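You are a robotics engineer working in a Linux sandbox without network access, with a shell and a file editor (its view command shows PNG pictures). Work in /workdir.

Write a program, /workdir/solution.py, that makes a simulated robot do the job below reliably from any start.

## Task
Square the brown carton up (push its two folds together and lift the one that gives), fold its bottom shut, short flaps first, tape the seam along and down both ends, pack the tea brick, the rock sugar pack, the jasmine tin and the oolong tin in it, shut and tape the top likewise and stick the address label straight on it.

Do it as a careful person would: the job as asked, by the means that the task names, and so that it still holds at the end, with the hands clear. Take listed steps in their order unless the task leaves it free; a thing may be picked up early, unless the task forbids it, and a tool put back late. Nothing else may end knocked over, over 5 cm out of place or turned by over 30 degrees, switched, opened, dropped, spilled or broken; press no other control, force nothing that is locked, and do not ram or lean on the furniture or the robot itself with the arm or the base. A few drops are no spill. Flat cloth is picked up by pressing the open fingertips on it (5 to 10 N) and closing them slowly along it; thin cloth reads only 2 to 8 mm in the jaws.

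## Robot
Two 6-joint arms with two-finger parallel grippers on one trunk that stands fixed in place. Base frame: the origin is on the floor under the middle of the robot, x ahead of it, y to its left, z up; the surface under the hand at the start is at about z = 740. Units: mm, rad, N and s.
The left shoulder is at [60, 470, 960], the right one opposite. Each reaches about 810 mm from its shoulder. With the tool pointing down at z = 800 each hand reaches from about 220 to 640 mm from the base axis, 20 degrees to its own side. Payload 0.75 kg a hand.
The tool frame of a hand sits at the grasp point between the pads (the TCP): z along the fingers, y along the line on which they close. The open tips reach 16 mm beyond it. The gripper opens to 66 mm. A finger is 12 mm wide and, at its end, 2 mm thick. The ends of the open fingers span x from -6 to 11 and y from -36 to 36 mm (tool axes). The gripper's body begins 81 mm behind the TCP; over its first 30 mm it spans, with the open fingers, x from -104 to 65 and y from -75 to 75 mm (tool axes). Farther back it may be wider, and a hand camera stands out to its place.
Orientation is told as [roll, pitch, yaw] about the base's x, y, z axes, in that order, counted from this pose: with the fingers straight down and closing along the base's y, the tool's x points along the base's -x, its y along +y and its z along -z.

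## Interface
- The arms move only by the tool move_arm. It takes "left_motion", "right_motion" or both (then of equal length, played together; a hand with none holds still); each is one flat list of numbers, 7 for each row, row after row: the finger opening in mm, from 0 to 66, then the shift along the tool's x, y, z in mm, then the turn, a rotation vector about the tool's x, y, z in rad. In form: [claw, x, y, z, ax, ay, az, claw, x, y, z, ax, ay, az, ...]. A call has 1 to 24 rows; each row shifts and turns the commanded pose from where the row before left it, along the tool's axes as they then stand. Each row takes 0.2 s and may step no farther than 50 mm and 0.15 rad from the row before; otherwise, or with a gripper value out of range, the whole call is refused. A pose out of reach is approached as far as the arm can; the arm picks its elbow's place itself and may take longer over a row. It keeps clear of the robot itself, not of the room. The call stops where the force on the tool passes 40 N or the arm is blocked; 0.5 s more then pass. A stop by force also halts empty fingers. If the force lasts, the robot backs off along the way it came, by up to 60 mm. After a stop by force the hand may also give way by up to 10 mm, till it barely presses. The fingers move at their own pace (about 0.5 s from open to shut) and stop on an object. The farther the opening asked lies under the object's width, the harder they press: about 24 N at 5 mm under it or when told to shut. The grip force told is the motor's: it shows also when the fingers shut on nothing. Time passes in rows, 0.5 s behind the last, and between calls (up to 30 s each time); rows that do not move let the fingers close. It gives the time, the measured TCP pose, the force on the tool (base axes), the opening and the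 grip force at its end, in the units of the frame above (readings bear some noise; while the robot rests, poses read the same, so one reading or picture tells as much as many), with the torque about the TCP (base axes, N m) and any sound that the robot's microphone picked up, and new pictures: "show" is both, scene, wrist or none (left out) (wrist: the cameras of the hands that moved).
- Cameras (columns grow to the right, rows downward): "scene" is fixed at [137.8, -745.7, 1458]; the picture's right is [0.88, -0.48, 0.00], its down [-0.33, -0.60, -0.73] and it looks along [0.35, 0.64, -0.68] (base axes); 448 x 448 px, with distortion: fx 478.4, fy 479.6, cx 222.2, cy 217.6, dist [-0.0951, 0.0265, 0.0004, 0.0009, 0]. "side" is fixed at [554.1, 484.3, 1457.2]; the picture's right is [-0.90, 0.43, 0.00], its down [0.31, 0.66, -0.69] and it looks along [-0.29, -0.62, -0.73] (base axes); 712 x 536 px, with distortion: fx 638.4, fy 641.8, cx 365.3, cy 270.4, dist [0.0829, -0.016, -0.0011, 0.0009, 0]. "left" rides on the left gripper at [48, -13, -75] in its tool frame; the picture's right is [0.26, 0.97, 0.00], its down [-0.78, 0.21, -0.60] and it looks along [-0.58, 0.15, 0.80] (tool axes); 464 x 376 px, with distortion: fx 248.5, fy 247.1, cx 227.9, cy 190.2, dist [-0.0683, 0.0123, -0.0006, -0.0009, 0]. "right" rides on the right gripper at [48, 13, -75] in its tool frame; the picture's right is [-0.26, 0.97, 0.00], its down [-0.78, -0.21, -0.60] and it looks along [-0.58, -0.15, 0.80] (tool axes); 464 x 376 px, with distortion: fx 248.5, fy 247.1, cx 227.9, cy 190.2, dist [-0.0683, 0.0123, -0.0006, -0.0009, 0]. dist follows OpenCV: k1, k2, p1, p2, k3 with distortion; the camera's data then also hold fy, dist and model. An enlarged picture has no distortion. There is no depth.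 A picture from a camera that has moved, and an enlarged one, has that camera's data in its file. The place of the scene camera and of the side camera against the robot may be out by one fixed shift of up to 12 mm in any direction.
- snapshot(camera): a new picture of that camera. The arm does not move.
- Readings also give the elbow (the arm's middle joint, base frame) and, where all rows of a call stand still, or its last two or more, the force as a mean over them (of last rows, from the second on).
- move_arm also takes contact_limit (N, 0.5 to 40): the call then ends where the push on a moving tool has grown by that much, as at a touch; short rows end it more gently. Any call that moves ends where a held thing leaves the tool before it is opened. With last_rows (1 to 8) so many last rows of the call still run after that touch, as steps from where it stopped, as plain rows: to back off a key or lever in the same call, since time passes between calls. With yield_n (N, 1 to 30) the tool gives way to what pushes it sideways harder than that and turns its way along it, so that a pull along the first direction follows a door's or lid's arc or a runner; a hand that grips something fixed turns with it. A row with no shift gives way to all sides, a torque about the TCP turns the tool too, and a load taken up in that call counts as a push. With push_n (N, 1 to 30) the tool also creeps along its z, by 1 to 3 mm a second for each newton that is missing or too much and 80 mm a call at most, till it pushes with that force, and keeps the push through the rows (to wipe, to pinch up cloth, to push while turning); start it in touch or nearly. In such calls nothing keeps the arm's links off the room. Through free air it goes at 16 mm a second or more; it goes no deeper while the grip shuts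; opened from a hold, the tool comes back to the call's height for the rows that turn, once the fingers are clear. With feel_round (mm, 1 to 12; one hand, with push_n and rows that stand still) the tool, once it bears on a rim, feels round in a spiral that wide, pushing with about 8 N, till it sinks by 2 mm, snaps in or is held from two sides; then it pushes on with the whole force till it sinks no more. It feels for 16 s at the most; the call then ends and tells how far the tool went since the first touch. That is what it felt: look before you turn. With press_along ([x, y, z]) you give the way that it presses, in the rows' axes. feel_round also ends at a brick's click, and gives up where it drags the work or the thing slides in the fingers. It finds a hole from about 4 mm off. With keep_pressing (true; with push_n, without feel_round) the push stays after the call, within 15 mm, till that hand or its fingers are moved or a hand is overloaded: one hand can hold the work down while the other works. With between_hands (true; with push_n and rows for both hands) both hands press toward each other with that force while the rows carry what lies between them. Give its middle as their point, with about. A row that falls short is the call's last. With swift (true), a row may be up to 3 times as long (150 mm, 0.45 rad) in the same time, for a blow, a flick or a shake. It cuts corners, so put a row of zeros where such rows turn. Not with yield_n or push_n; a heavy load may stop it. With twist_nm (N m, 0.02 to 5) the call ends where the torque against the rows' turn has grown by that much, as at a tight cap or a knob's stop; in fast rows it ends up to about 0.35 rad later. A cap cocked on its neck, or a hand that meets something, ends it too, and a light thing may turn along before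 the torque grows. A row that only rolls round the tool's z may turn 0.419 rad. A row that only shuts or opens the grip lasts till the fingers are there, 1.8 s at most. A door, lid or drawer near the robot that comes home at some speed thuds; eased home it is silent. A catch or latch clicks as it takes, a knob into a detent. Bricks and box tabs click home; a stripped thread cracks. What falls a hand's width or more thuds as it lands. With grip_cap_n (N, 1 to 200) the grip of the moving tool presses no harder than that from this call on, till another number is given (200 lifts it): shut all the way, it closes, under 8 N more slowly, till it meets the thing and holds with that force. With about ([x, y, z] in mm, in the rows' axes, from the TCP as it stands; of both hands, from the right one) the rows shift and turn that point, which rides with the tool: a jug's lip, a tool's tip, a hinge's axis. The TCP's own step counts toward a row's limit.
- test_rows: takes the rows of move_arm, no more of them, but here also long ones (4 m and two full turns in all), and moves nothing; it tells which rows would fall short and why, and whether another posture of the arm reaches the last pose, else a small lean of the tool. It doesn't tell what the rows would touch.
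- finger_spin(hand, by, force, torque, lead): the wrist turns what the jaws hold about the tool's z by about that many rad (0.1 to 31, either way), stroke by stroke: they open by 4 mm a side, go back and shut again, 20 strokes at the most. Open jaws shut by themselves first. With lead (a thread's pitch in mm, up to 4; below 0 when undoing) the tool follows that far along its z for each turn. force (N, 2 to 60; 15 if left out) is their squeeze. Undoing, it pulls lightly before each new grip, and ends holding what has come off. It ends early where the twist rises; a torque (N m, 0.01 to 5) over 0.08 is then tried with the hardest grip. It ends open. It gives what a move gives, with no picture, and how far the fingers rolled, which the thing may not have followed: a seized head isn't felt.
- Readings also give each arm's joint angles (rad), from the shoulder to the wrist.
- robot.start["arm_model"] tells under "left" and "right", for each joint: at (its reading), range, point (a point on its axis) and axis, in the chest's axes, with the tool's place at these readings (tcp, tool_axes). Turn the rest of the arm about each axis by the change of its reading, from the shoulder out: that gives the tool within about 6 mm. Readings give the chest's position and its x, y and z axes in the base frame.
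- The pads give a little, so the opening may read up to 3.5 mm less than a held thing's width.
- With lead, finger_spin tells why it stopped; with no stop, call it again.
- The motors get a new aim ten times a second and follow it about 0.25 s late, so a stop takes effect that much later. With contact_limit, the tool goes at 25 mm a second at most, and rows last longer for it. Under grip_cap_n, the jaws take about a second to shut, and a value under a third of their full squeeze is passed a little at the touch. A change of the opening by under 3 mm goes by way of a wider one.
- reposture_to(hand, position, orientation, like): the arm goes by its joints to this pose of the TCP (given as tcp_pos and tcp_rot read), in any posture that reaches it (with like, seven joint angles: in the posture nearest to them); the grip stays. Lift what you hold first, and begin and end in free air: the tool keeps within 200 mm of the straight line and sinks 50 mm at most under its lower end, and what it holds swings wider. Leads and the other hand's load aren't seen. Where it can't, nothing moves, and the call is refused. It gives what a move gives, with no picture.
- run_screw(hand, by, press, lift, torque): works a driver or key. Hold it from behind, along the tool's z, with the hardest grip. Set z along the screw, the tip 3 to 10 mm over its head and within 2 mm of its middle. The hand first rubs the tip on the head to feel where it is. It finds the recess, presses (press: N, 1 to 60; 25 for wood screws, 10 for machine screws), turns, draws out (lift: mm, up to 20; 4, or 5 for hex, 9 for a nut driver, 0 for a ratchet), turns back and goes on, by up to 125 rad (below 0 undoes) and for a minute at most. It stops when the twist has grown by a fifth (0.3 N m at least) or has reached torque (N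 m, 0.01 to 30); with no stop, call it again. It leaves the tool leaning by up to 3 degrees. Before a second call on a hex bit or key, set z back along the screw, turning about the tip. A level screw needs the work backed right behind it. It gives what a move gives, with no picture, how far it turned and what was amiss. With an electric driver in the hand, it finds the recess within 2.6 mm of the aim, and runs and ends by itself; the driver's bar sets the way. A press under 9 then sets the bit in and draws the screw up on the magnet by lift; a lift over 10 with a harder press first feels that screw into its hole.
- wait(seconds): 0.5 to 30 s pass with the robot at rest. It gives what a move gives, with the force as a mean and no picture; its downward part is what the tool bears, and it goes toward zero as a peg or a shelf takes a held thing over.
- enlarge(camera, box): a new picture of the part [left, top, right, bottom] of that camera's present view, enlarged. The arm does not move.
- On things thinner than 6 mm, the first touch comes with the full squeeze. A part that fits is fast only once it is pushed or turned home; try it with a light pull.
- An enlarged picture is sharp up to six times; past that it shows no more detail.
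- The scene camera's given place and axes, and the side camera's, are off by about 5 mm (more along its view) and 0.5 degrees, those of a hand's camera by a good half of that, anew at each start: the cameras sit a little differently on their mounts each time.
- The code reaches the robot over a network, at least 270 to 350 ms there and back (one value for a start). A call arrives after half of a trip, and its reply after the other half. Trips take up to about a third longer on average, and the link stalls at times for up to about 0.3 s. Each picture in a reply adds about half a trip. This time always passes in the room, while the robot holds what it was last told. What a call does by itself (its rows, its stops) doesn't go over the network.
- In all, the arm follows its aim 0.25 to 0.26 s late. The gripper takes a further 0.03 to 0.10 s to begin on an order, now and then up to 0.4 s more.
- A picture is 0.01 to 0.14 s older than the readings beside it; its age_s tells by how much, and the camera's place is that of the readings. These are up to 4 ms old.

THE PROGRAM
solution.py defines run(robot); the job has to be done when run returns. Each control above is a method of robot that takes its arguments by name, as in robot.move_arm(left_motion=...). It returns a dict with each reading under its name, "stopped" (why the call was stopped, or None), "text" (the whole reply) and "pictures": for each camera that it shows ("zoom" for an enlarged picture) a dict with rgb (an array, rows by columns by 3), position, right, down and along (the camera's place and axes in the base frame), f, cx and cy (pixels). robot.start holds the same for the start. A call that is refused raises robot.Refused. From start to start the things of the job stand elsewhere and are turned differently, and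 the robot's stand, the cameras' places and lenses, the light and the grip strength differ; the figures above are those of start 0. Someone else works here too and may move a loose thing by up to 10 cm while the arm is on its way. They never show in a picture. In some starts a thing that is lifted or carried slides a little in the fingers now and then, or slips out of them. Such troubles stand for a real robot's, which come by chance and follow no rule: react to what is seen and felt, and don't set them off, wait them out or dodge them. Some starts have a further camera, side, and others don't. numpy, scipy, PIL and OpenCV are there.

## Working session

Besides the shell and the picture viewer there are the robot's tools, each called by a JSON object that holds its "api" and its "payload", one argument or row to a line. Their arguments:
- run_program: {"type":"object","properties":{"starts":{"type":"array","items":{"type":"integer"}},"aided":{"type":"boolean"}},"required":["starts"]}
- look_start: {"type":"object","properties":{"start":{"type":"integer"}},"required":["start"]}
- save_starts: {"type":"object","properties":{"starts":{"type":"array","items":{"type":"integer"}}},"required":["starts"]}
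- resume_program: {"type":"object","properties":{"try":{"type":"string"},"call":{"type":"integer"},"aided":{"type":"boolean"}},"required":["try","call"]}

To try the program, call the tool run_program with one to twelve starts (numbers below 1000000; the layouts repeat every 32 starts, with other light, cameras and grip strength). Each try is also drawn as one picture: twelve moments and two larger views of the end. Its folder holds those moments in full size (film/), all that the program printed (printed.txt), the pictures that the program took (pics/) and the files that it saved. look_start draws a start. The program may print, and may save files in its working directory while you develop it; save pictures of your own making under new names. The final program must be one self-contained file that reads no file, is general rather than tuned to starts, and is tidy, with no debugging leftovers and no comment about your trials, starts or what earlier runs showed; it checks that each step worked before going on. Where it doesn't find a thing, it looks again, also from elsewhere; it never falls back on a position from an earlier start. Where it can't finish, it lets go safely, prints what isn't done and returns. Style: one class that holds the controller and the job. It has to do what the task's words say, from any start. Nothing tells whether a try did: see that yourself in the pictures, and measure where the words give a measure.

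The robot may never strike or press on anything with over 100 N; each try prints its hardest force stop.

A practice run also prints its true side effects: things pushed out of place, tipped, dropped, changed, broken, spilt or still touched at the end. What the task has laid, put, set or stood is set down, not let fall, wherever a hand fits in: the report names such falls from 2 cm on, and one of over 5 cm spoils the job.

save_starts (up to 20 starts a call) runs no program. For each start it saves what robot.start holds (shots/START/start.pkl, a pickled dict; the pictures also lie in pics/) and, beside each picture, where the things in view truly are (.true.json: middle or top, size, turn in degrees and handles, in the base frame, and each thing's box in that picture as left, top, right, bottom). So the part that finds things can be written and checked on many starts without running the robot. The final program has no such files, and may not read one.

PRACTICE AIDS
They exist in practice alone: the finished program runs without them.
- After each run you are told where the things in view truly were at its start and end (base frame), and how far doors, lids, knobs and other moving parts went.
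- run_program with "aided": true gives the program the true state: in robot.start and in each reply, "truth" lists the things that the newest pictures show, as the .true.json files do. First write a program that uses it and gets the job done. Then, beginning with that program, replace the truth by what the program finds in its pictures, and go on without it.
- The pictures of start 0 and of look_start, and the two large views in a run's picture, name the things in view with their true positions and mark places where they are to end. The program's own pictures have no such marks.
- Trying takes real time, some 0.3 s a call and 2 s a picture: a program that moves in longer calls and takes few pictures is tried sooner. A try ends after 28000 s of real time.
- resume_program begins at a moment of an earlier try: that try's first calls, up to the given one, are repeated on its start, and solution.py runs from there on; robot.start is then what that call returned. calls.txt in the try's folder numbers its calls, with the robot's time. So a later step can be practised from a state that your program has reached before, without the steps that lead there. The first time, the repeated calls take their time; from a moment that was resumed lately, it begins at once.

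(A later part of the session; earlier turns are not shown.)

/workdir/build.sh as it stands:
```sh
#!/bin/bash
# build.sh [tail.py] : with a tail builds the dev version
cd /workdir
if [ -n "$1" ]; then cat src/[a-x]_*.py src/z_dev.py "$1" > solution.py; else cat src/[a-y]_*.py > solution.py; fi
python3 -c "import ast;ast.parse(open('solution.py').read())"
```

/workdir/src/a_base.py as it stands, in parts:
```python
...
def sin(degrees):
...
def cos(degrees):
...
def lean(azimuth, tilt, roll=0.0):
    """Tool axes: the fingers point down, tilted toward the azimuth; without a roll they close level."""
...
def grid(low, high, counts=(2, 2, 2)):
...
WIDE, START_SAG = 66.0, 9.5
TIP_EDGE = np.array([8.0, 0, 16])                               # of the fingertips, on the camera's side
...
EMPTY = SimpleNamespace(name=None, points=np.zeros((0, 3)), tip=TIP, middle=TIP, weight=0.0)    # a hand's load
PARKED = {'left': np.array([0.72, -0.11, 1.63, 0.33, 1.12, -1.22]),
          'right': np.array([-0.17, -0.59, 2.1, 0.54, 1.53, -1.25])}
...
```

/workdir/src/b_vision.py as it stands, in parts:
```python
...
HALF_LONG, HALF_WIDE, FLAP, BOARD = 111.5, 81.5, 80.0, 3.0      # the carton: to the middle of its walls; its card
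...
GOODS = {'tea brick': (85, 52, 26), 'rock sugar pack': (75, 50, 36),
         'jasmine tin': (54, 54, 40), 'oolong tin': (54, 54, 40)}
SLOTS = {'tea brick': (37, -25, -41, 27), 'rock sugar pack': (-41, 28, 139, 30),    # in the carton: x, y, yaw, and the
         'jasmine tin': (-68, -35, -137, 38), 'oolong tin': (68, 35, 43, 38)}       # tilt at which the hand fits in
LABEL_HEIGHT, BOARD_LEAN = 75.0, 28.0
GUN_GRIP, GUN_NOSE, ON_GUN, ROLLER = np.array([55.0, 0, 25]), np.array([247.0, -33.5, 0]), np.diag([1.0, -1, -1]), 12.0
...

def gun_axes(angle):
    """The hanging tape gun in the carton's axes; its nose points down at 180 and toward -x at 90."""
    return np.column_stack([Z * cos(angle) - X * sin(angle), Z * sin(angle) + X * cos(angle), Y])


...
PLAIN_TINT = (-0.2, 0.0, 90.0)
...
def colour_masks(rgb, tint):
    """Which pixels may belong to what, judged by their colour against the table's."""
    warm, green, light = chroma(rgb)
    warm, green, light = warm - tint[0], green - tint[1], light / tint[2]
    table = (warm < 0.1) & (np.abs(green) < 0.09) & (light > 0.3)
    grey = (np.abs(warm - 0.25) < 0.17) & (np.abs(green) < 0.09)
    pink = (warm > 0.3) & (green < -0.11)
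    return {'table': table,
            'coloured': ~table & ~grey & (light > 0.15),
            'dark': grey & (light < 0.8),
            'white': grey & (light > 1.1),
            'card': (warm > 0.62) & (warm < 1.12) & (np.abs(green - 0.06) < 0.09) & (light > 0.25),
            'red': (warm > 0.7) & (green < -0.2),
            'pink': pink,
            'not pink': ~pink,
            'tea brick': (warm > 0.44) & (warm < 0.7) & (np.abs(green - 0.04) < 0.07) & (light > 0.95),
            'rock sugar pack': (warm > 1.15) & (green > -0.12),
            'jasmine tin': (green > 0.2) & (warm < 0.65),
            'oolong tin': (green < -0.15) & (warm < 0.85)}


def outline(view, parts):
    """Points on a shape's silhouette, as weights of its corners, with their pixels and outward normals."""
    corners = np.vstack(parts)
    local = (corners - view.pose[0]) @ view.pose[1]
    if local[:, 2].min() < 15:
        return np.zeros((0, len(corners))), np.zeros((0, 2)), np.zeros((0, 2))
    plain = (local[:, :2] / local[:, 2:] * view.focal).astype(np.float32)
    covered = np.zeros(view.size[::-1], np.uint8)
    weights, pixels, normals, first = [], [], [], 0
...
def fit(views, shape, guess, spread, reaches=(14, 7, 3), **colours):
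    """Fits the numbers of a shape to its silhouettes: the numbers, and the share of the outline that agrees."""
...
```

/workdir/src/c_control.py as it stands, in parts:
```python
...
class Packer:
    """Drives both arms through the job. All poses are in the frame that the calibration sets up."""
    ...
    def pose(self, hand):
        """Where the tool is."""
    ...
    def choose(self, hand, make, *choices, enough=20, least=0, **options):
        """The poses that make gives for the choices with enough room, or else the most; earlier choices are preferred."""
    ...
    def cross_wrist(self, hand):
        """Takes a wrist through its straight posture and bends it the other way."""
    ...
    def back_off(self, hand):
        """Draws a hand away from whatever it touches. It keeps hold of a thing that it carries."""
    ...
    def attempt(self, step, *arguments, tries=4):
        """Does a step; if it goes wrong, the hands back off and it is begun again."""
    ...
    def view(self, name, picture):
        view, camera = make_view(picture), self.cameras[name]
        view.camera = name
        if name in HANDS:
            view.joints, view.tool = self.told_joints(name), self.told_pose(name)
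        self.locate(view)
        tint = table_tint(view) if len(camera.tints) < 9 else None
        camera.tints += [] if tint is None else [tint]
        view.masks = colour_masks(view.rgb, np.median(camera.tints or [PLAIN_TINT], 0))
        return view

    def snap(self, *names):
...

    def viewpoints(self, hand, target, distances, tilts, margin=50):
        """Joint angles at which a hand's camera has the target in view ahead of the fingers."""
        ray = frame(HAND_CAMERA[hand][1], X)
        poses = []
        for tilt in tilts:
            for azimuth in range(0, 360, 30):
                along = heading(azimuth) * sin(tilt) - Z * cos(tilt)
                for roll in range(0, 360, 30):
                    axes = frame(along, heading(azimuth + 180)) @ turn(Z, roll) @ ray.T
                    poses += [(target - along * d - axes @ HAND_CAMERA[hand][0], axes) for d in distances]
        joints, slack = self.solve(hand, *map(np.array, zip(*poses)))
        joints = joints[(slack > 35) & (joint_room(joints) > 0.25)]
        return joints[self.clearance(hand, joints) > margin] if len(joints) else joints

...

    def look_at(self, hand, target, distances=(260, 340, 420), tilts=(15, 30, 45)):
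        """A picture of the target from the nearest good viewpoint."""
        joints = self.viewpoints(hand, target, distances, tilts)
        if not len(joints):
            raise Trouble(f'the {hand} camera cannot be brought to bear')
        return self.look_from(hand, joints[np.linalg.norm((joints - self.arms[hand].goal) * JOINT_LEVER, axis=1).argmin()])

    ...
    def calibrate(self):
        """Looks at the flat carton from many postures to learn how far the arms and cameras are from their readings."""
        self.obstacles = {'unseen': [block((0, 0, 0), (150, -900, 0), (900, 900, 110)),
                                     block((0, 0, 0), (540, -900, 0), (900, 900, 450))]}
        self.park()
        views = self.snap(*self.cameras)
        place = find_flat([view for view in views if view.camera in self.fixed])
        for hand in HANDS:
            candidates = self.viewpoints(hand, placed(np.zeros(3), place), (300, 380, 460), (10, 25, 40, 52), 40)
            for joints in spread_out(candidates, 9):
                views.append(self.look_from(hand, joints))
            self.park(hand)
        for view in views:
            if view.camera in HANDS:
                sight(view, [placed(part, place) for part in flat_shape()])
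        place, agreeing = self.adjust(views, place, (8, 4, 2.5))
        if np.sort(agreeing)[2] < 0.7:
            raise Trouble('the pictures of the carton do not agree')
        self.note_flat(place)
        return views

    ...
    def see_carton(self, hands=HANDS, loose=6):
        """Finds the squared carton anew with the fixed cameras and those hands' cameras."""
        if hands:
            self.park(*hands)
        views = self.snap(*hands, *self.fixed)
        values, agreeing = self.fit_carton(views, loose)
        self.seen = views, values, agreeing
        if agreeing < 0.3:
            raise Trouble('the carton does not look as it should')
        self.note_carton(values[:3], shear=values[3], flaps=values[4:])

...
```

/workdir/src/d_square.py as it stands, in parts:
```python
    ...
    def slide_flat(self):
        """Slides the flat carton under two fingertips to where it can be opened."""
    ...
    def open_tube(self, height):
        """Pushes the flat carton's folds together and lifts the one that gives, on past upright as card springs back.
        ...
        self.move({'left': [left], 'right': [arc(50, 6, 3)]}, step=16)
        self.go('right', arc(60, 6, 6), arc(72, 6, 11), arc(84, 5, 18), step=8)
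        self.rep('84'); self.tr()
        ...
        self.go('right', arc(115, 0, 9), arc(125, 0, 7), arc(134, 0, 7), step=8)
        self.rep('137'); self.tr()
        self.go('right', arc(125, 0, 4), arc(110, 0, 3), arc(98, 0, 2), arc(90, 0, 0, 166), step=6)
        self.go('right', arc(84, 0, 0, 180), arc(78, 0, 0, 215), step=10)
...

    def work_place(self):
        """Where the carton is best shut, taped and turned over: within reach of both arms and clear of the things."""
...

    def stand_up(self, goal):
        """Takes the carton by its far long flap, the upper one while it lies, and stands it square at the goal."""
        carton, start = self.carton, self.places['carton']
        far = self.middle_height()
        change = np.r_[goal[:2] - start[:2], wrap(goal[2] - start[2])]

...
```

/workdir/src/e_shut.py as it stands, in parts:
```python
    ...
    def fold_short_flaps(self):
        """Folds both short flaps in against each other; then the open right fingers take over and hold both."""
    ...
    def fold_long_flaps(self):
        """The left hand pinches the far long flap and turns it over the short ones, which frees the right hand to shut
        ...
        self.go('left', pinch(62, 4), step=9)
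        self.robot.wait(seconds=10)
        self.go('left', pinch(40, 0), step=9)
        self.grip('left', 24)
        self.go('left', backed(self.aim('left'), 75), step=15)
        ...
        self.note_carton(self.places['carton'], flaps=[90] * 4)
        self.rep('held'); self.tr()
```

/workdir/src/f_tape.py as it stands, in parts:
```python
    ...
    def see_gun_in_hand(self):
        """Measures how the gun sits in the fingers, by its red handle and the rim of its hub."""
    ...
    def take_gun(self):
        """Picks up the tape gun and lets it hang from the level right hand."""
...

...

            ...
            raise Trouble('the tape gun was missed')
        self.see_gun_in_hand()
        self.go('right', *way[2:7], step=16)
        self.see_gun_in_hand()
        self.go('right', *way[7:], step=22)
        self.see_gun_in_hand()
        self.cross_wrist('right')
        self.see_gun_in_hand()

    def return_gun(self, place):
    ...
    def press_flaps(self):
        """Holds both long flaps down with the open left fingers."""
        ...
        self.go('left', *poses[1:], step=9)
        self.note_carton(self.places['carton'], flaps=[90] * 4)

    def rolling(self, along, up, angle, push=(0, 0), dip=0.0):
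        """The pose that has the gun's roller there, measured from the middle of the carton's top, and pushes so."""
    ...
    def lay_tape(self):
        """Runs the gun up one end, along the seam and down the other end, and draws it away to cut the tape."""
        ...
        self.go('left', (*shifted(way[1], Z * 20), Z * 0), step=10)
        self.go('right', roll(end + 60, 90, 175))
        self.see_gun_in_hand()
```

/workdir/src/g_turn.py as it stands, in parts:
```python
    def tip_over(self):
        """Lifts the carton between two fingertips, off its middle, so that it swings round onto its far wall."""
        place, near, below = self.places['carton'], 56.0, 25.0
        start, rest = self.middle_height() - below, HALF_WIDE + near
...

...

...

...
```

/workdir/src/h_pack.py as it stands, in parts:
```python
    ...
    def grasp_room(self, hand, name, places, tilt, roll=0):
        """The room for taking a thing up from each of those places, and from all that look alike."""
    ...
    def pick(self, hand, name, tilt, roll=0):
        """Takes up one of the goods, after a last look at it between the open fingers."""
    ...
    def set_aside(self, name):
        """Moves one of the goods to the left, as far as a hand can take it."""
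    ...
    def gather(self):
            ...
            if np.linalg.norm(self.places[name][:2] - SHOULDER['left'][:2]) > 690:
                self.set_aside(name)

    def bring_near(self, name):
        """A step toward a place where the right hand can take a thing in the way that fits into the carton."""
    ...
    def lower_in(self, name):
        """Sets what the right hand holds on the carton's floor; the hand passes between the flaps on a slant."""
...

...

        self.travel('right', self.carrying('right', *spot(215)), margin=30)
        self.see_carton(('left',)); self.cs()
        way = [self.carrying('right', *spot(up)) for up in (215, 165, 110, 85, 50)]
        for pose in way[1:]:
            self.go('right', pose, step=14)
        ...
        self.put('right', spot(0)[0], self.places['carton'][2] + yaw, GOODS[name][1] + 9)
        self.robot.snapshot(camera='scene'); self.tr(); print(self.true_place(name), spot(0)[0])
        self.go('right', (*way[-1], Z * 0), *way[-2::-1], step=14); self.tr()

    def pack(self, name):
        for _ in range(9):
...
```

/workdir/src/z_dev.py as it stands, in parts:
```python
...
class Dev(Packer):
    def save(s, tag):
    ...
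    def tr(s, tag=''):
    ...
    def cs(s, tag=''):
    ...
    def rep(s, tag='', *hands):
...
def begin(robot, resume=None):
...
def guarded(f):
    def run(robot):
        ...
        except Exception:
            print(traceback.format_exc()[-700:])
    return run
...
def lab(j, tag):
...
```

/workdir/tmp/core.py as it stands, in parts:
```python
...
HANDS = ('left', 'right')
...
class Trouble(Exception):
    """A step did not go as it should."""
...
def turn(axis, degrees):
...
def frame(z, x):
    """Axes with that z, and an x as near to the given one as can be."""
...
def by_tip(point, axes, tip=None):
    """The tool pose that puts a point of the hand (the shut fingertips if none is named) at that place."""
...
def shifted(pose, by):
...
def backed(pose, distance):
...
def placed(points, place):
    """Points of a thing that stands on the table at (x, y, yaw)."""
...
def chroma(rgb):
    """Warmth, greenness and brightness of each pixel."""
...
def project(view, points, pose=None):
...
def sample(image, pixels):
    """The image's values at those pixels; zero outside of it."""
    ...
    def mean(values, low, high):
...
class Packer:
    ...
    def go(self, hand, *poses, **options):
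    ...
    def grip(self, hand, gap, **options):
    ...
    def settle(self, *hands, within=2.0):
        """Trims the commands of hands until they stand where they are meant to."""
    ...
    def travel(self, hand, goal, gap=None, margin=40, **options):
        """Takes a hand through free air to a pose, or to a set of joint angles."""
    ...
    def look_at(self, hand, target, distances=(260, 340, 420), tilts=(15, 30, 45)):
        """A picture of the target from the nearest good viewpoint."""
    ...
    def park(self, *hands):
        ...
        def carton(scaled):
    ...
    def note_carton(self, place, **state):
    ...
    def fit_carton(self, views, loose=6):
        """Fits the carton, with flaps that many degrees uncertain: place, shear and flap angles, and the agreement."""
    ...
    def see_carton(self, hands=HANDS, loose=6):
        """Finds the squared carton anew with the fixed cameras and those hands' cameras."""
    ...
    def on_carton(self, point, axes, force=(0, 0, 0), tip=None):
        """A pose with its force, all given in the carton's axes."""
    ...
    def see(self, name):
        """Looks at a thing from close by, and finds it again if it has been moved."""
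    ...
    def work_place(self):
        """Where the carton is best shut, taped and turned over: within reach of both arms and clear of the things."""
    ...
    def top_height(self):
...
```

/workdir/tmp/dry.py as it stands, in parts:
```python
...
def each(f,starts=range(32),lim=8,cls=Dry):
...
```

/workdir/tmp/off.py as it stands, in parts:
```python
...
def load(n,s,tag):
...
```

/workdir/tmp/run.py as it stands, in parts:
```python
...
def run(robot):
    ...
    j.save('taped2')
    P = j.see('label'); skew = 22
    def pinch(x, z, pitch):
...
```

View /workdir/tmp/o.png

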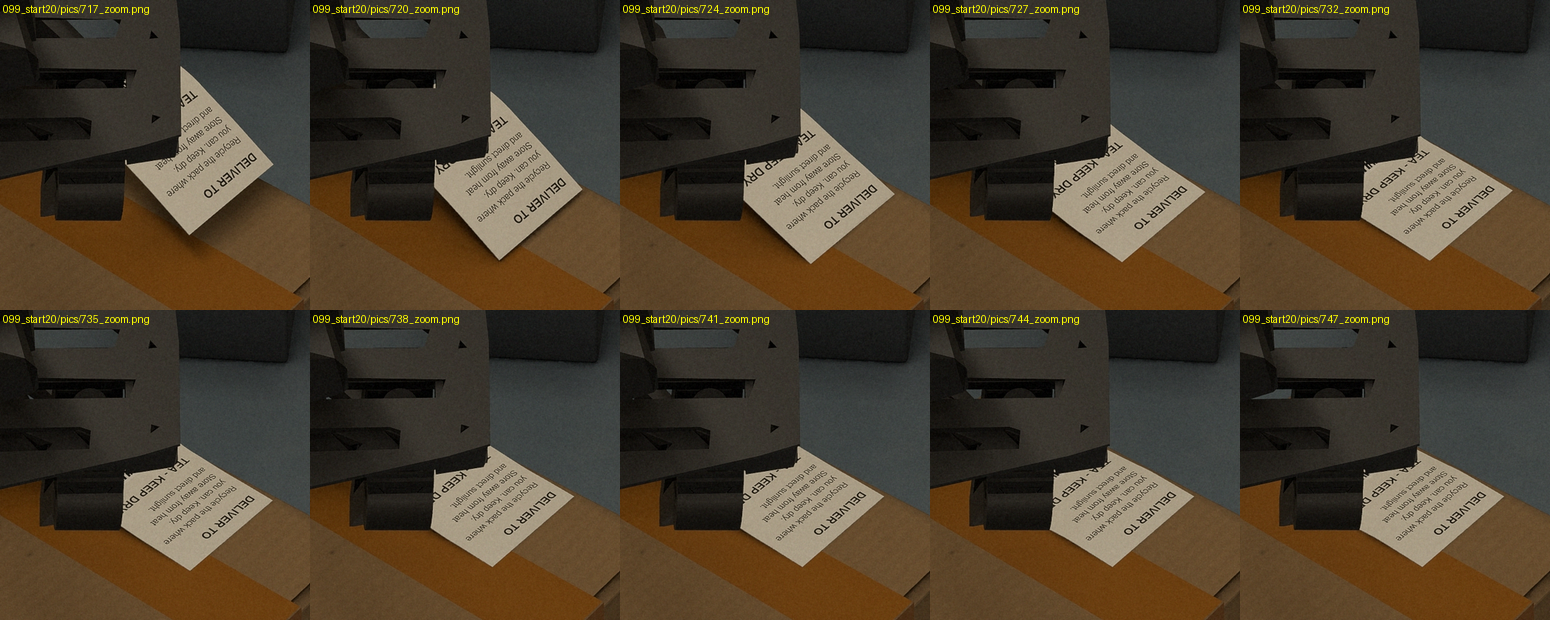

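```bash
cd /workdir
cat > src/i_label.py <<'EOF'

    # ---------------------------------------------------------------------------------------------------- labelling

    def label_ways(self):
        """The left hand's poses that peel the label off by its free end, and those that lay it on the far flap."""
        place, top = self.places['label'], self.top_height()

        def ways(skew, across, roll, pitch):
            def axes(pitch):
                return turn(Y, pitch) @ turn(Z, skew) @ frame(X, Y * roll)

            taking = [by_tip(placed((x, across, LABEL_HEIGHT + z), place), turn(Z, place[2]) @ axes(pitch + more))
                      for x, z, more in ((-38, -2, 0), (-36, 12, 3), (-30, 30, 5), (-25, 55, 5), (-30, 100, 0))]
            laying = [self.on_carton((x, LABEL_SPOT[1] - across, top + z), turn(Z, 180) @ axes(17))[:2]
                      for x, z in ((26, 75), (26, 44), (32, 30), (36, 18), (37, 9), (58, 12), (90, 30))]
            return [backed(taking[0], 40)] + taking, laying

        options = list(product((0, -12, 20, -20, 28, -28, -36), (0, 12, 22), (1, -1), (20, 15, 27)))
        plans = [ways(*option) for option in options]
        room = np.minimum(*(self.room('left', own, gap=24 - 20 * k, ignore=[('label',), ('carton',)][k])
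                            for k, own in enumerate(zip(*plans))))
        best = (np.minimum(room, 20) - np.abs(options) @ (0.1, 0.2, 0, 0.1)).argmax()
        self.left_room = room[best], options[best]  # DEV
        if room[best] < -8:
            raise Trouble('the left hand has no room to take the label')
        return plans[best]
EOF
python3 - <<'EOF'
p='src/b_vision.py'; s=open(p).read()
s=s.replace("LABEL_HEIGHT, BOARD_LEAN = 75.0, 28.0","LABEL_HEIGHT, LABEL_SPOT, BOARD_LEAN = 75.0, np.array([0.0, -38, 0]), 28.0")
open(p,'w').write(s)
EOF
cat > tmp/d9.py <<'EOF'
from dry import *
def f(j):
    for g in GOODS: del j.obstacles[g]
    j.carton.sealed=True
    j.note_carton(j.work_place()+(3,-5,0),lying=False,sealed=True,flaps=[90]*4)
    try: j.label_ways()
    except Trouble: pass
    return '%s %s %.0f %s'%(j.places['carton'].round(),j.places['label'].round(),*j.left_room)
each(f)
EOF
OMP_NUM_THREADS=1 python3 tmp/d9.py
```

```text
0 [ 393. -210.  110.] [556.  89. -22.] 20 (20, 0, 1, 15) | 
1 [ 403. -210.  110.] [539. 207.  30.] 22 (-12, 0, -1, 15) | 
2 [ 413. -210.  110.] [647. 147. -13.] 25 (28, 0, 1, 20) | 
3 [ 413. -210.  110.] [652. 158. -27.] 22 (-12, 0, -1, 15) | 
4 [ 403. -210.  110.] [640.  66.   2.] 22 (-12, 0, -1, 15) | 
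5 [ 403. -210.  110.] [585. 110.   7.] 22 (-12, 0, -1, 15) | 
6 [ 403. -210.  110.] [633.  60.   0.] 22 (-12, 0, -1, 15) | 
7 [ 403. -210.  110.] [583.  60.   0.] 22 (-12, 0, -1, 15) | 
8 [ 403. -210.  110.] [609.  78.  18.] 22 (-12, 0, -1, 15) | 
9 [ 403. -210.  110.] [620.  72.  12.] 22 (-12, 0, -1, 15) | 
10 [ 403. -210.  110.] [639.  60.  23.] 17 (-20, 0, -1, 20) | 
11 [ 403. -210.  110.] [539. 222.  21.] 22 (-12, 0, -1, 15) | 
12 [ 403. -210.  110.] [528. 228.   5.] 22 (-12, 0, -1, 15) | 
13 [ 403. -210.  110.] [598. 211.   3.] 22 (-12, 0, -1, 15) | 
14 [ 403. -210.  110.] [583.  60.   0.] 22 (-12, 0, -1, 15) | 
15 [ 403. -210.  110.] [583. 110.   0.] 22 (-12, 0, -1, 15) | 
16 [ 403. -210.  110.] [644. 178.  21.] 22 (-12, 0, -1, 15) | 
17 [ 413. -210.  110.] [633.  60.   0.] 22 (-12, 0, -1, 15) | 
18 [ 408. -210.  110.] [679. 142.  -4.] 22 (-12, 0, -1, 15) | 
19 [ 403. -210.  110.] [583. 160.   0.] 22 (-12, 0, -1, 15) | 
20 [ 403. -210.  110.] [606.  90. -37.] 22 (-12, 0, -1, 15) | 
21 [ 408. -210.  110.] [639. 155.  31.] 22 (-12, 0, -1, 15) | 
22 [ 403. -210.  110.] [514. 261.   1.] 22 (-12, 0, -1, 15) | 
23 [ 403. -210.  110.] [583.  60.   0.] 22 (-12, 0, -1, 15) | 
24 [ 403. -210.  110.] [583. 110.   0.] 22 (-12, 0, -1, 15) | 
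25 [ 413. -210.  110.] [584. 128.  -2.] 22 (-12, 0, -1, 15) | 
26 [ 403. -210.  110.] [523.  42.  34.] 17 (-20, 0, -1, 20) | 
27 [ 403. -210.  110.] [610. 133.  -5.] 22 (-12, 0, -1, 15) | 
28 [ 403. -210.  110.] [619. 153. -30.] 22 (-12, 0, -1, 15) | 
29 [ 403. -210.  110.] [529. 144. -19.] 25 (28, 0, 1, 20) | 
30 [ 403. -210.  110.] [600. 211. -36.] 22 (-12, 0, -1, 15) | 
31 [ 403. -210.  110.] [617. 237.  21.] 22 (-12, 0, -1, 15) | 
```

```bash
cd /workdir; cat > src/i_label.py <<'EOF'

    # ---------------------------------------------------------------------------------------------------- labelling

    def label_ways(self):
        """The left hand's poses that peel the label off by its free end, and those that lay it on the far flap."""
        place, top = self.places['label'], self.top_height()

        def ways(skew, roll, pitch):
            def axes(pitch):
                return turn(Y, pitch) @ turn(Z, skew) @ frame(X, Y * roll)

            taking = [by_tip(placed((x, 0, LABEL_HEIGHT + z), place), turn(Z, place[2]) @ axes(pitch + more))
                      for x, z, more in ((-38, -2, 0), (-36, 12, 3), (-30, 30, 5), (-25, 55, 5), (-30, 110, 0))]
            laying = [self.on_carton(LABEL_SPOT + (x, 0, top + z), turn(Z, 180) @ axes(17))[:2]
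                      for x, z in ((26, 70), (26, 44), (32, 30), (36, 18), (37, 9), (60, 12), (90, 30))]
            return [backed(taking[0], 40)] + taking, laying

        options = list(product((0, -12, 20, -20, 28, -28, -36), (1, -1), (20, 15, 27)))
        takings, layings = zip(*(ways(*option) for option in options))
        room = np.minimum(self.room('left', takings, gap=24, ignore=('label',)),
                          self.room('left', layings, gap=0, ignore=('carton',)))
        best = (np.minimum(room, 20) - np.abs(options) @ (0.1, 0, 0.1)).argmax()
        self.left_room = room[best], options[best]  # DEV
        if room[best] < -8:
            raise Trouble('the left hand has no room to take the label')
        return takings[best], layings[best]

    def find_label(self, views, parts):
        """By how much a label of that shape is shifted and turned from its spot on the carton's top."""
        def shape(change):
            moved = [part @ turn(Z, change[2]).T + (change[0], change[1], self.top_height()) for part in parts]
            return [placed(part + LABEL_SPOT, self.places['carton']) for part in moved]

        fits = [fit(views, shape, (0, y, yaw), (8, 8, 6), (12, 6, 2.5), inside='white', outside=('coloured', 'table'))
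                for y, yaw in product((0, -14, 14), (0, -12, 12))]
        change, agreeing = max(fits, key=lambda result: result[1])
        self.seen = views, change, agreeing, shape(change); print('   label', change, round(agreeing, 2))
        if agreeing < 0.3:
            raise Trouble('the label is not where it should be')
        return change

    def pressing_label(self, along, up=0.0, force=0.0):
        return self.on_carton(LABEL_SPOT + (along - up * 0.6, 0, self.top_height() + up), lean(0, 28), (0, 0, -force), TIP_EDGE)

    def take_label(self):
        """Brings the label over its spot, and returns the poses that lay it down from there."""
        self.see('label')
        taking, laying = self.label_ways()
        self.travel('left', taking[0], 24)
        self.settle('left')
        self.go('left', taking[1], step=10)
        self.settle('left', within=1.5)
        self.grip('left', 0)
        self.go('left', *taking[2:], step=8)
        self.arms['left'].load = HELD_LABEL
        try:
            self.travel('left', laying[0], margin=30)
        finally:
            self.arms['left'].load = EMPTY
        self.settle('left', within=1.5)
        self.travel('right', self.pressing_label(-25, 130)[:2], WIDE, show='wrist')
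        change = self.find_label([self.view('right', self.reading['pictures']['right'])], hanging_label((26, 0, 70))); lab(self, 'over')
        spot, twist = placed(LABEL_SPOT, self.places['carton']), turn(Z, -change[2])
        seen = spot + turn(Z, self.places['carton'][2]) @ (0, change[1], 0)
        return [(spot + twist @ (position - seen), twist @ axes) for position, axes in laying]

    def stick_label(self, laying):
        """Lays the label down from its far end. The right fingers hold it while the left ones come off its glue."""
        self.go('left', *laying[:2], step=6)
        self.settle('left', within=1.5)
        self.go('left', *laying[2:5], step=5); lab(self, 'laid')
        self.arms['right'].gap = 40
        self.go('right', self.pressing_label(-25, 15))
        self.go('right', self.pressing_label(-25, 0, 7), step=6); lab(self, 'held'); self.rep()
        self.grip('left', 8)
        self.go('left', *laying[5:], step=5); lab(self, 'off')
        self.go('right', self.pressing_label(-25, 12), step=10)
        self.park('left')

    def press_label(self):
        """Presses the label on all over, and checks that it lies straight."""
        self.travel('right', self.pressing_label(-40, 12)[:2], margin=10)
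        for gap, alongs in ((46, (-40, -13, 13, 40)), (0, (40, 13, -13, -40))):
            self.grip('right', gap)
            for along in alongs:
                self.go('right', *(self.pressing_label(along, *press) for press in ((10, 0), (0, 8), (0, 8), (10, 0))), step=9)
        self.go('right', self.pressing_label(-40, 60))
        self.see_carton()
        view = self.look_at('right', placed(LABEL_SPOT + Z * self.top_height(), self.places['carton']), (200, 260), (10, 25))
        change = self.find_label([view], [grid((-50, -35, 0), (50, 35, 0.2))]); lab(self, 'end')
        if abs(change[2]) > 6:
            raise Trouble('the label is not straight')
EOF
python3 - <<'EOF'
p='src/b_vision.py'; s=open(p).read()
s=s.replace('''def gun_axes(angle):''','''def hanging_label(tip):
    """The label as it droops toward -x from fingertips at that point."""
    steps = [(-25 * cos(pitch), 0, -25 * sin(pitch)) for pitch in (17, 30, 36, 37)]
    joints = np.cumsum([tip - np.array(steps[0]) / 2] + steps, 0)
    return [np.vstack([joints[k:k + 2] + Y * side for side in (-35, 35)]) for k in range(4)]


def gun_axes(angle):''')
open(p,'w').write(s)
p='src/a_base.py'; s=open(p).read()
s=s.replace("PARKED = {","HELD_LABEL = SimpleNamespace(**{**vars(EMPTY), 'points': grid((-70, -45, 16), (70, 45, 110))})\nPARKED = {",1)
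open(p,'w').write(s)
s=open('tmp/run.py').read()
a=s.index("    P = j.see('label')")
s=s[:a]+'''    del j.rep
    laying = j.take_label(); pickle.dump(j.seen, open('seen1.pkl', 'wb')); print(j.left_room[:2])
    j.stick_label(laying)
    j.press_label(); pickle.dump(j.seen, open('seen2.pkl', 'wb'))
    j.park()
'''
open('tmp/run.py','w').write(s)
EOF
./build.sh tmp/run.py
```

```text
(no output)
```

{"api": "resume_program", "payload": {
  "try": "090_start20",
  "call": 552,
  "aided": true
}}

```text
start 20: the program ran to its end; ended at 1292 s after 123 calls; force stops 0; side effects: none; picture: runs/100_start20/film.png
truly, at the start (base frame, mm): tea brick middle [459.0, 28.0, 753.0], turned 38.0 degrees; brown carton inside top [494.0, -162.0, 823.0], turned -119.0 degrees; rock sugar pack middle [338.0, 165.0, 758.0], turned -128.0 degrees; jasmine tin middle [342.0, -2.0, 760.0], turned -118.0 degrees; oolong tin middle [432.0, 221.0, 760.0], turned 81.0 degrees; address label middle [606.0, 90.0, 815.0], turned -127.0 degrees; brown carton back bottom flap middle [376.0, -279.0, 751.0], turned to 0.0 degrees (shut 90.0, open 0.0); brown carton front bottom flap middle [453.0, -140.0, 742.0], turned to 0.0 degrees (shut 90.0, open 0.0); brown carton left bottom flap middle [471.0, -115.0, 748.0], turned to 0.0 degrees (shut 90.0, open 0.0); brown carton right bottom flap middle [364.0, -308.0, 745.0], turned to -0.0 degrees (shut 90.0, open 0.0); brown carton back wall middle [456.0, -324.0, 751.0], turned to 178.0 degrees (shut 90.0, open 0.0); brown carton left wall middle [548.0, -157.0, 748.0], turned to 2.0 degrees (shut 90.0, open 0.0); brown carton right wall middle [441.0, -350.0, 745.0], turned to 2.0 degrees (shut 90.0, open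 0.0); brown carton back top flap middle [535.0, -368.0, 751.0], turned to 0.0 degrees (shut 90.0, open 0.0); brown carton front top flap middle [613.0, -228.0, 742.0], turned to 0.0 degrees (shut 90.0, open 0.0); brown carton left top flap middle [624.0, -200.0, 748.0], turned to 0.0 degrees (shut 90.0, open 0.0)
truly, at the end (base frame, mm): brown carton middle [485.0, -182.0, 792.0], turned -70.0 degrees; address label middle [444.0, -194.0, 845.0], turned -160.0 degrees; brown carton back top flap middle [370.0, -225.0, 843.0], turned to 90.0 degrees (shut 90.0, open 0.0); brown carton right top flap middle [432.0, -278.0, 839.0], turned to 89.9 degrees (shut 90.0, open 0.0); brown carton back wall middle [331.0, -239.0, 792.0], turned to 90.4 degrees (shut 90.0, open 0.0); brown carton right wall middle [446.0, -316.0, 792.0], turned to 89.6 degrees (shut 90.0, open 0.0); brown carton front top flap middle [447.0, -196.0, 843.0], turned to 90.2 degrees (shut 90.0, open 0.0); brown carton left top flap middle [384.0, -144.0, 839.0], turned to 89.9 degrees (shut 90.0, open 0.0); brown carton left wall middle [370.0, -106.0, 792.0], turned to 89.6 degrees (shut 90.0, open 0.0)
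truly, parts that move: brown carton back bottom flap turns from 90 (shut) to 0 (open) degrees: 0 at the start, 0 to 0 on the way, 0 at the end; brown carton front bottom flap turns from 90 (shut) to 0 (open) degrees: 0 at the start, 0 to 0 on the way, 0 at the end; brown carton left bottom flap turns from 90 (shut) to 0 (open) degrees: 0 at the start, 0 to 0 on the way, 0 at the end; brown carton right bottom flap turns from 90 (shut) to 0 (open) degrees: -0 at the start, -0 to 89.7 on the way, 89.7 at the end; brown carton back wall turns from 90 (shut) to 0 (open) degrees: 178 at the start, 90.4 to 178 on the way, 90.4 at the end; brown carton left wall turns from 90 (shut) to 0 (open) degrees: 2 at the start, 2 to 89.6 on the way, 89.6 at the end; brown carton right wall turns from 90 (shut) to 0 (open) degrees: 2 at the start, 2 to 89.6 on the way, 89.6 at the end; brown carton back top flap turns from 90 (shut) to 0 (open) degrees: 0 at the start, 0 to 90.3 on the way, 90 at the end
[taped2 call 629 t 1196 cpu 7]
   label [ 1.2  0.5 -0. ] 0.86
646 over (array([ -8., -41.,  50.]), 'yaw', 0, 'tilt', 28, [874.0, 917.0]) tip [ 26. -37.  67.] F [-5.  6.  2.] box -2 -4 0 
(np.float64(21.623168222679624), (-12, -1, 15))
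650 laid (array([  0., -42.,   6.]), 'yaw', 0, 'tilt', 6, [844.0, 860.0]) tip [ 38. -39.   9.] F [ 2. -3.  1.] box -1 -4 0 
652 held (array([  1., -43.,   6.]), 'yaw', 0, 'tilt', 7, [844.0, 859.0]) tip [ 39. -40.   8.] F [ 1. -2.  2.] box -1 -4 0 
652  l F[ 1. -2.  2.] lag[ 1.  2. -1.] g0 r F[-0. -4. 15.] lag[ 1. -4.  1.] g39 
654 off (array([  2., -43.,   2.]), 'yaw', 0, 'tilt', 6, [844.0, 850.0]) tip [ 92. -41.  31.] F [ 3. -6. -4.] box 0 -4 0 
   label [ 2.9 -0.  -0.3] 1.0
674 end (array([  2., -43.,  -0.]), 'yaw', 0, 'tilt', 0, [844.0, 845.0]) tip [359. -65. 253.] F [ 1. -0. -0.] box -1 -4 0
```

```bash
cd /workdir
cat > tmp/g6.py <<'EOF'
from off import *
for run,tag in ((85,'returned'),(95,'taped2')):
    V=pickle.load(open(f'runs/{run:03d}_start20/views.pkl','rb')); j=load(run,20,tag)
    j.carton.flaps=[90]*4
    if run==85: P=j.fit_carton(V,2)[0][:3]
    else: P=j.places['carton']; V=V[:2]
    top=j.top_height()
    s=np.r_[-163,-143,-123,np.arange(-100,101,20),123,143,163]
    for v in V:
        tint=np.median(j.cameras[v.camera].tints,0); w=chroma(v.rgb)[0]-tint[0]
        for ys in ((-10,10),(-45,45)):
            G=np.array([[(np.clip(a,-113,113),y,top-max(abs(a)-113,0)) for y in ys] for a in s])
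            print(v.camera,ys,sample(w,project(v,placed(G,P))).mean(1).round(1))
EOF
OMP_NUM_THREADS=1 python3 tmp/g6.py
```

```text
left (-10, 10) [1.4 1.4 1.4 1.2 1.4 1.4 1.4 1.5 1.5 1.5 1.5 1.5 1.4 1.5 1.4 1.4 1.4]
left (-45, 45) [0.9 0.8 0.7 0.7 0.8 0.8 0.8 0.8 0.8 0.8 0.8 0.8 0.8 0.8 1.  1.  1. ]
right (-10, 10) [1.  1.  1.1 1.7 1.7 1.7 1.7 1.7 1.7 1.6 1.6 1.6 1.6 1.5 1.4 0.9 0.8]
right (-45, 45) [0.8 0.8 0.8 0.8 0.8 0.8 0.8 0.8 0.8 0.8 0.8 0.8 0.8 0.7 0.8 1.2 1.3]
scene (-10, 10) [1.4 1.4 1.5 1.8 1.6 0.3 0.3 0.3 0.5 0.7 0.4 0.2 0.3 0.3 0.3 0.3 0.2]
scene (-45, 45) [0.9 0.8 0.8 0.8 0.6 0.7 0.5 0.3 0.3 0.5 0.5 0.2 0.3 0.3 0.2 0.4 0.3]
side (-10, 10) [1.5 1.7 1.6 1.7 1.7 1.7 1.7 1.7 1.6 1.7 1.7 1.7 1.7 1.7 1.7 1.5 1.4]
side (-45, 45) [0.8 0.8 0.6 0.8 0.8 0.8 0.8 0.8 0.8 0.8 0.8 0.8 0.8 0.8 1.1 1.  1. ]
left (-10, 10) [1.2 1.4 1.4 1.  1.4 1.4 1.4 1.4 1.4 1.3 1.3 1.2 1.2 1.2 1.5 1.4 1.5]
left (-45, 45) [1.  0.8 0.8 0.6 0.8 0.8 0.8 0.8 0.8 0.8 0.8 0.8 0.8 0.8 1.  1.  1. ]
right (-10, 10) [1.3 1.3 1.3 1.7 1.7 1.7 1.7 1.6 1.6 1.6 1.6 1.6 1.6 1.5 1.6 1.3 1. ]
right (-45, 45) [0.8 0.8 0.8 0.8 0.8 0.8 0.8 0.8 0.8 0.8 0.8 0.8 0.8 0.8 0.8 1.2 1.2]
right (-10, 10) [0.8 0.9 1.3 1.7 1.7 1.7 1.7 1.7 1.7 1.7 1.7 1.7 1.7 1.7 1.6 1.3 0.8]
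right (-45, 45) [0.8 0.9 0.8 0.8 0.8 0.8 0.8 0.8 0.8 0.8 0.8 0.8 0.8 0.7 0.5 1.2 1.3]
left (-10, 10) [1.3 1.5 1.5 1.4 1.5 1.4 1.4 1.3 1.3 1.2 1.2 1.2 1.2 1.2 1.2 1.2 1.2]
left (-45, 45) [0.9 0.8 0.7 0.6 0.8 0.8 0.8 0.8 0.8 0.8 0.8 0.8 0.8 0.8 0.9 0.9 0.9]
```

```bash
cd /workdir; python3 - <<'EOF'
p='src/c_control.py'; s=open(p).read()
s=s.replace('''    def viewpoints(self, hand, target, distances, tilts, margin=50):''','''    def viewpoints(self, hand, target, distances, tilts, azimuths=range(0, 360, 30), margin=50):''')
s=s.replace('''            for azimuth in range(0, 360, 30):
                along =''','''            for azimuth in azimuths:
                along =''')
s=s.replace('''    def look_at(self, hand, target, distances=(260, 340, 420), tilts=(15, 30, 45)):
        """A picture of the target from the nearest good viewpoint."""
        joints = self.viewpoints(hand, target, distances, tilts)''','''    def look_at(self, hand, target, distances=(260, 340, 420), tilts=(15, 30, 45), **options):
        """A picture of the target from the nearest good viewpoint."""
        joints = self.viewpoints(hand, target, distances, tilts, **options)''')
s=s.replace("(10, 25, 40, 52), 40)","(10, 25, 40, 52), margin=40)")
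s=s.replace("        if agreeing < 0.3:\n            raise Trouble('the carton does not look as it should')","        self.cs()\n        if agreeing < 0.4:\n            raise Trouble('the carton does not look as it should')")
s=s.replace("        self.note_carton(values[:3], shear=values[3], flaps=values[4:])","        self.note_carton(values[:3], shear=values[3], flaps=np.clip(values[4:], -45, 90))")
open(p,'w').write(s)

p='src/f_tape.py'; s=open(p).read()
s+='''
    def bare_spots(self):
        """How many spots along the seam and down its two ends show no tape."""
        self.see_carton()
        place, top, end = self.places['carton'], self.top_height(), HALF_LONG + BOARD / 2
        views = self.snap(*self.cameras)
        for hand, side in (('right', -1), ('left', 1)):
            views.append(self.look_at(hand, placed((side * end, 0, top - 15), place), (220, 290, 360), (40, 50, 60),
                                      azimuths=place[2] + 90 + side * 90 + np.arange(-45, 46, 15), margin=35))
            self.park(hand)
        spots = [((side * end, 0, top - down), X * side) for side in (-1, 1) for down in (10, 30)]
        spots += [((along, 0, top), Z) for along in range(-100, 101, 20)]
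        points, normals = (np.array(values) for values in zip(*spots))
        taped = np.zeros(len(spots), bool)
        for view in views:
            across = placed(points[:, None] + Y * np.array([-10, 10, -45, 45])[:, None], place)
            warmth = sample(view.warmth, project(view, across))
            lane, beside = warmth[:, :2].mean(1), warmth[:, 2:].mean(1)
            sight_line = (view.pose[0] - across[:, 0]) @ turn(Z, place[2])
            facing = (sight_line * normals).sum(1) > 0.25 * np.linalg.norm(sight_line, axis=1)
            taped |= facing & (lane > 1.08) & (lane > beside + 0.22)
        print('   taped', taped.astype(int))
        return (~taped).sum()

    def tape_once(self):
        if not self.arms['right'].load.name:
            self.take_gun()
        self.see_gun_in_hand()
        self.see_carton(('left',))
        self.press_flaps()
        self.lay_tape()

    def tape(self):
        """Tapes the seam, and again where a look shows that tape is missing."""
        home = self.attempt(self.see, 'tape gun')
        for _ in range(3):
            self.attempt(self.tape_once, tries=5)
            self.attempt(self.return_gun, home)
            if not self.attempt(self.bare_spots):
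                return
        raise Trouble('the tape does not hold everywhere')
'''
s=s.replace('''        self.see_gun_in_hand()
        way = self.choose('right', plan, (0, 3, -3, 6, -6, 9, -9, 13, -13)''','''        if not self.arms['right'].load.name:
            self.take_gun()
        self.see_gun_in_hand()
        way = self.choose('right', plan, (0, 3, -3, 6, -6, 9, -9, 13, -13)''')
s=s.replace('''        self.go('right', *way[2:7], step=16)
        self.see_gun_in_hand()
        self.go('right', *way[7:], step=22)
        self.see_gun_in_hand()
        self.cross_wrist('right')
        self.see_gun_in_hand()
''','''        self.go('right', *way[2:7], step=16)
        self.go('right', *way[7:], step=22)
        self.cross_wrist('right')
''')
s=s.replace('''        self.go('right', roll(end + 60, 90, 175))
        self.see_gun_in_hand()
''','''        self.go('right', roll(end + 60, 90, 175))
''')
open(p,'w').write(s)

p='src/c_control.py'; s=open(p).read()
s=s.replace("        view.masks = colour_masks(view.rgb, np.median(camera.tints or [PLAIN_TINT], 0))","        view.warmth, view.masks = colour_masks(view.rgb, np.median(camera.tints or [PLAIN_TINT], 0))")
open(p,'w').write(s)
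p='src/b_vision.py'; s=open(p).read()
s=s.replace('''    """Which pixels may belong to what, judged by their colour against the table's."""''','''    """Each pixel's warmth, and which pixels may belong to what, judged by their colour against the table's."""''')
a=s.index("    return {'table': table,"); b=s.index("def outline")
s=s[:a]+'''    return warm, {'table': table,
                  'coloured': ~table & ~grey & (light > 0.15),
                  'dark': grey & (light < 0.8),
                  'white': grey & (light > 1.1),
                  'card': (warm > 0.62) & (warm < 1.12) & (np.abs(green - 0.06) < 0.09) & (light > 0.25),
                  'red': (warm > 0.7) & (green < -0.2),
                  'pink': pink,
                  'not pink': ~pink,
                  'tea brick': (warm > 0.44) & (warm < 0.7) & (np.abs(green - 0.04) < 0.07) & (light > 0.95),
                  'rock sugar pack': (warm > 1.15) & (green > -0.12),
                  'jasmine tin': (green > 0.2) & (warm < 0.65),
                  'oolong tin': (green < -0.15) & (warm < 0.85)}


'''+s[b:]
open(p,'w').write(s)

p='src/d_square.py'; s=open(p).read()
s=s.replace('''        self.rep('137'); self.tr()
''','''        self.robot.wait(seconds=10)
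        self.rep('137'); self.tr()
''')
s=s.replace('''    def work_place(self):''','''    def square_up(self):
        heights = iter((6.7, 5.3, 8, 6.7, 4, 9.3))

        def once():
            self.slide_flat()
            self.open_tube(next(heights))

        self.attempt(once, tries=6)

    def work_place(self):''')
s=s.replace('''    def stand_up(self, goal):
        """Takes the carton by its far long flap, the upper one while it lies, and stands it square at the goal."""
        carton, start = self.carton, self.places['carton']
''','''    def stand_up(self):
        """Takes the carton by its far long flap, the upper one while it lies, and stands it square at the work place."""
        self.see_carton()
        carton, start, goal = self.carton, self.places['carton'], self.work_place()
''')
open(p,'w').write(s)

p='src/e_shut.py'; s=open(p).read()
s=s.replace('''        self.note_carton(self.places['carton'], flaps=[90] * 4)
        self.rep('held'); self.tr()
''','''        self.rep('held'); self.tr()
        self.robot.wait(seconds=10)
        self.go('left', (*shifted(left[-1], Z * 15), Z * 0), shifted(left[-1], Z * 80), step=15)
        self.note_carton(self.places['carton'], flaps=[88, 88, 52, 52])

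    def shut(self):
        """Folds the upper flaps in. The long ones spring back halfway, and keep the short ones down."""
        self.see_carton()
        self.fold_short_flaps()
        self.fold_long_flaps()
        self.see_carton()
        if min(self.carton.flaps[:2]) < 70 or min(self.carton.flaps[2:]) < 35:
            raise Trouble('the flaps did not stay folded')
''')
open(p,'w').write(s)

p='src/g_turn.py'; s=open(p).read()
s=s.replace('''        place, near, below =''','''        self.see_carton()
        place, near, below =''')
open(p,'w').write(s)

p='src/h_pack.py'; s=open(p).read()
a=s.index("    def pack(self, name):")
s=s[:a]+'''    def pack_one(self, name):
        for _ in range(6):
            if self.grasp_room('right', name, [self.see(name)], SLOTS[name][3]).max() > 6:
                self.pick('right', name, SLOTS[name][3])
                return self.lower_in(name)
            self.bring_near(name); print('relay', self.relay)
        raise Trouble(f'the {name} cannot be brought within reach')

    def pack(self):
        self.attempt(self.see_carton)
        for name in GOODS:
            self.attempt(self.pack_one, name, tries=5)
'''
s=s.replace("self.see_carton(('left',)); self.cs()","self.see_carton(('left',))").replace("self.robot.snapshot(camera='scene'); self.tr(); print","self.tr(); print")
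s=s.replace("                self.set_aside(name)\n","                self.attempt(self.set_aside, name)\n")
open(p,'w').write(s)

p='src/i_label.py'; s=open(p).read()
s+='''
    def label(self):
        self.attempt(self.see_carton)
        self.stick_label(self.attempt(self.take_label))
        self.attempt(self.press_label)
'''
open(p,'w').write(s)
EOF
cat > src/x_job.py <<'EOF'

    # ------------------------------------------------------------------------------------------------------ the job

    def steps(self):
        def tried(step):
            return lambda: self.attempt(step)

        return [('finding the things', tried(self.survey)), ('fetching the far goods', self.gather),
                ('squaring the carton up', self.square_up), ('standing it bottom up', tried(self.stand_up)),
                ('shutting the bottom', tried(self.shut)), ('taping the bottom', self.tape),
                ('tipping the carton over', tried(self.tip_over)), ('standing it upright', tried(self.stand_up)),
                ('packing the goods', self.pack), ('shutting the top', tried(self.shut)), ('taping the top', self.tape),
                ('sticking the label on', self.label), ('clearing the hands away', tried(self.park))]

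    def let_go(self):
        for hand in HANDS:
            with suppress(Trouble):
                self.back_off(hand)
                self.park(hand)

    def do_job(self):
        steps = self.steps()
        for k, (_, step) in enumerate(steps):
            try:
                step()
            except Trouble as trouble:
                print(f'Giving up, as {trouble}. Not done: {", ".join(name for name, _ in steps[k:])}.')
                return self.let_go()
        print('The carton is packed, taped and labelled.')
EOF
cat > src/y_run.py <<'EOF'


def run(robot):
    Packer(robot).do_job()
EOF
cat >> src/z_dev.py <<'EOF'


import builtins, sys
LOG = open('log.txt', 'w', buffering=1)
def print(*a, **k):
    builtins.print(*a, file=LOG, **k)
    if a and isinstance(a[0], str) and a[0].startswith(('Once more', 'Giving', '!!', 'Traceback')): builtins.print(CUR[0].robot.calls if CUR else '', ' '.join(map(str, a))[:400])
CUR = []


def job(robot, resume=None, stop=99):
    j = begin(robot, resume); CUR.append(j)
    first = int(resume[2]) + 1 if resume else 0
    for k, (name, step) in enumerate(j.steps()):
        if k < first: continue
        if k > stop: break
        print(f'==== {k} {name}')
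        try:
            step()
        except Trouble as t:
            print(f'!! step {k} {name}: {t}', [f.name for f in traceback.extract_tb(t.__traceback__)][2:])
            j.save('fail'); j.snap(*j.cameras)
            return j
        j.save(str(k))
    builtins.print('done', j.robot.calls, 'calls, cpu %.0f' % time.process_time())
    return j
EOF
sed -i 's/print(traceback.format_exc()\[-700:\])/print(traceback.format_exc()); builtins.print(traceback.format_exc()[-400:])/' src/z_dev.py
cat > tmp/run.py <<'EOF'

@guarded
def run(robot):
    job(robot)
EOF
./build.sh tmp/run.py
```

```text
(no output)
```

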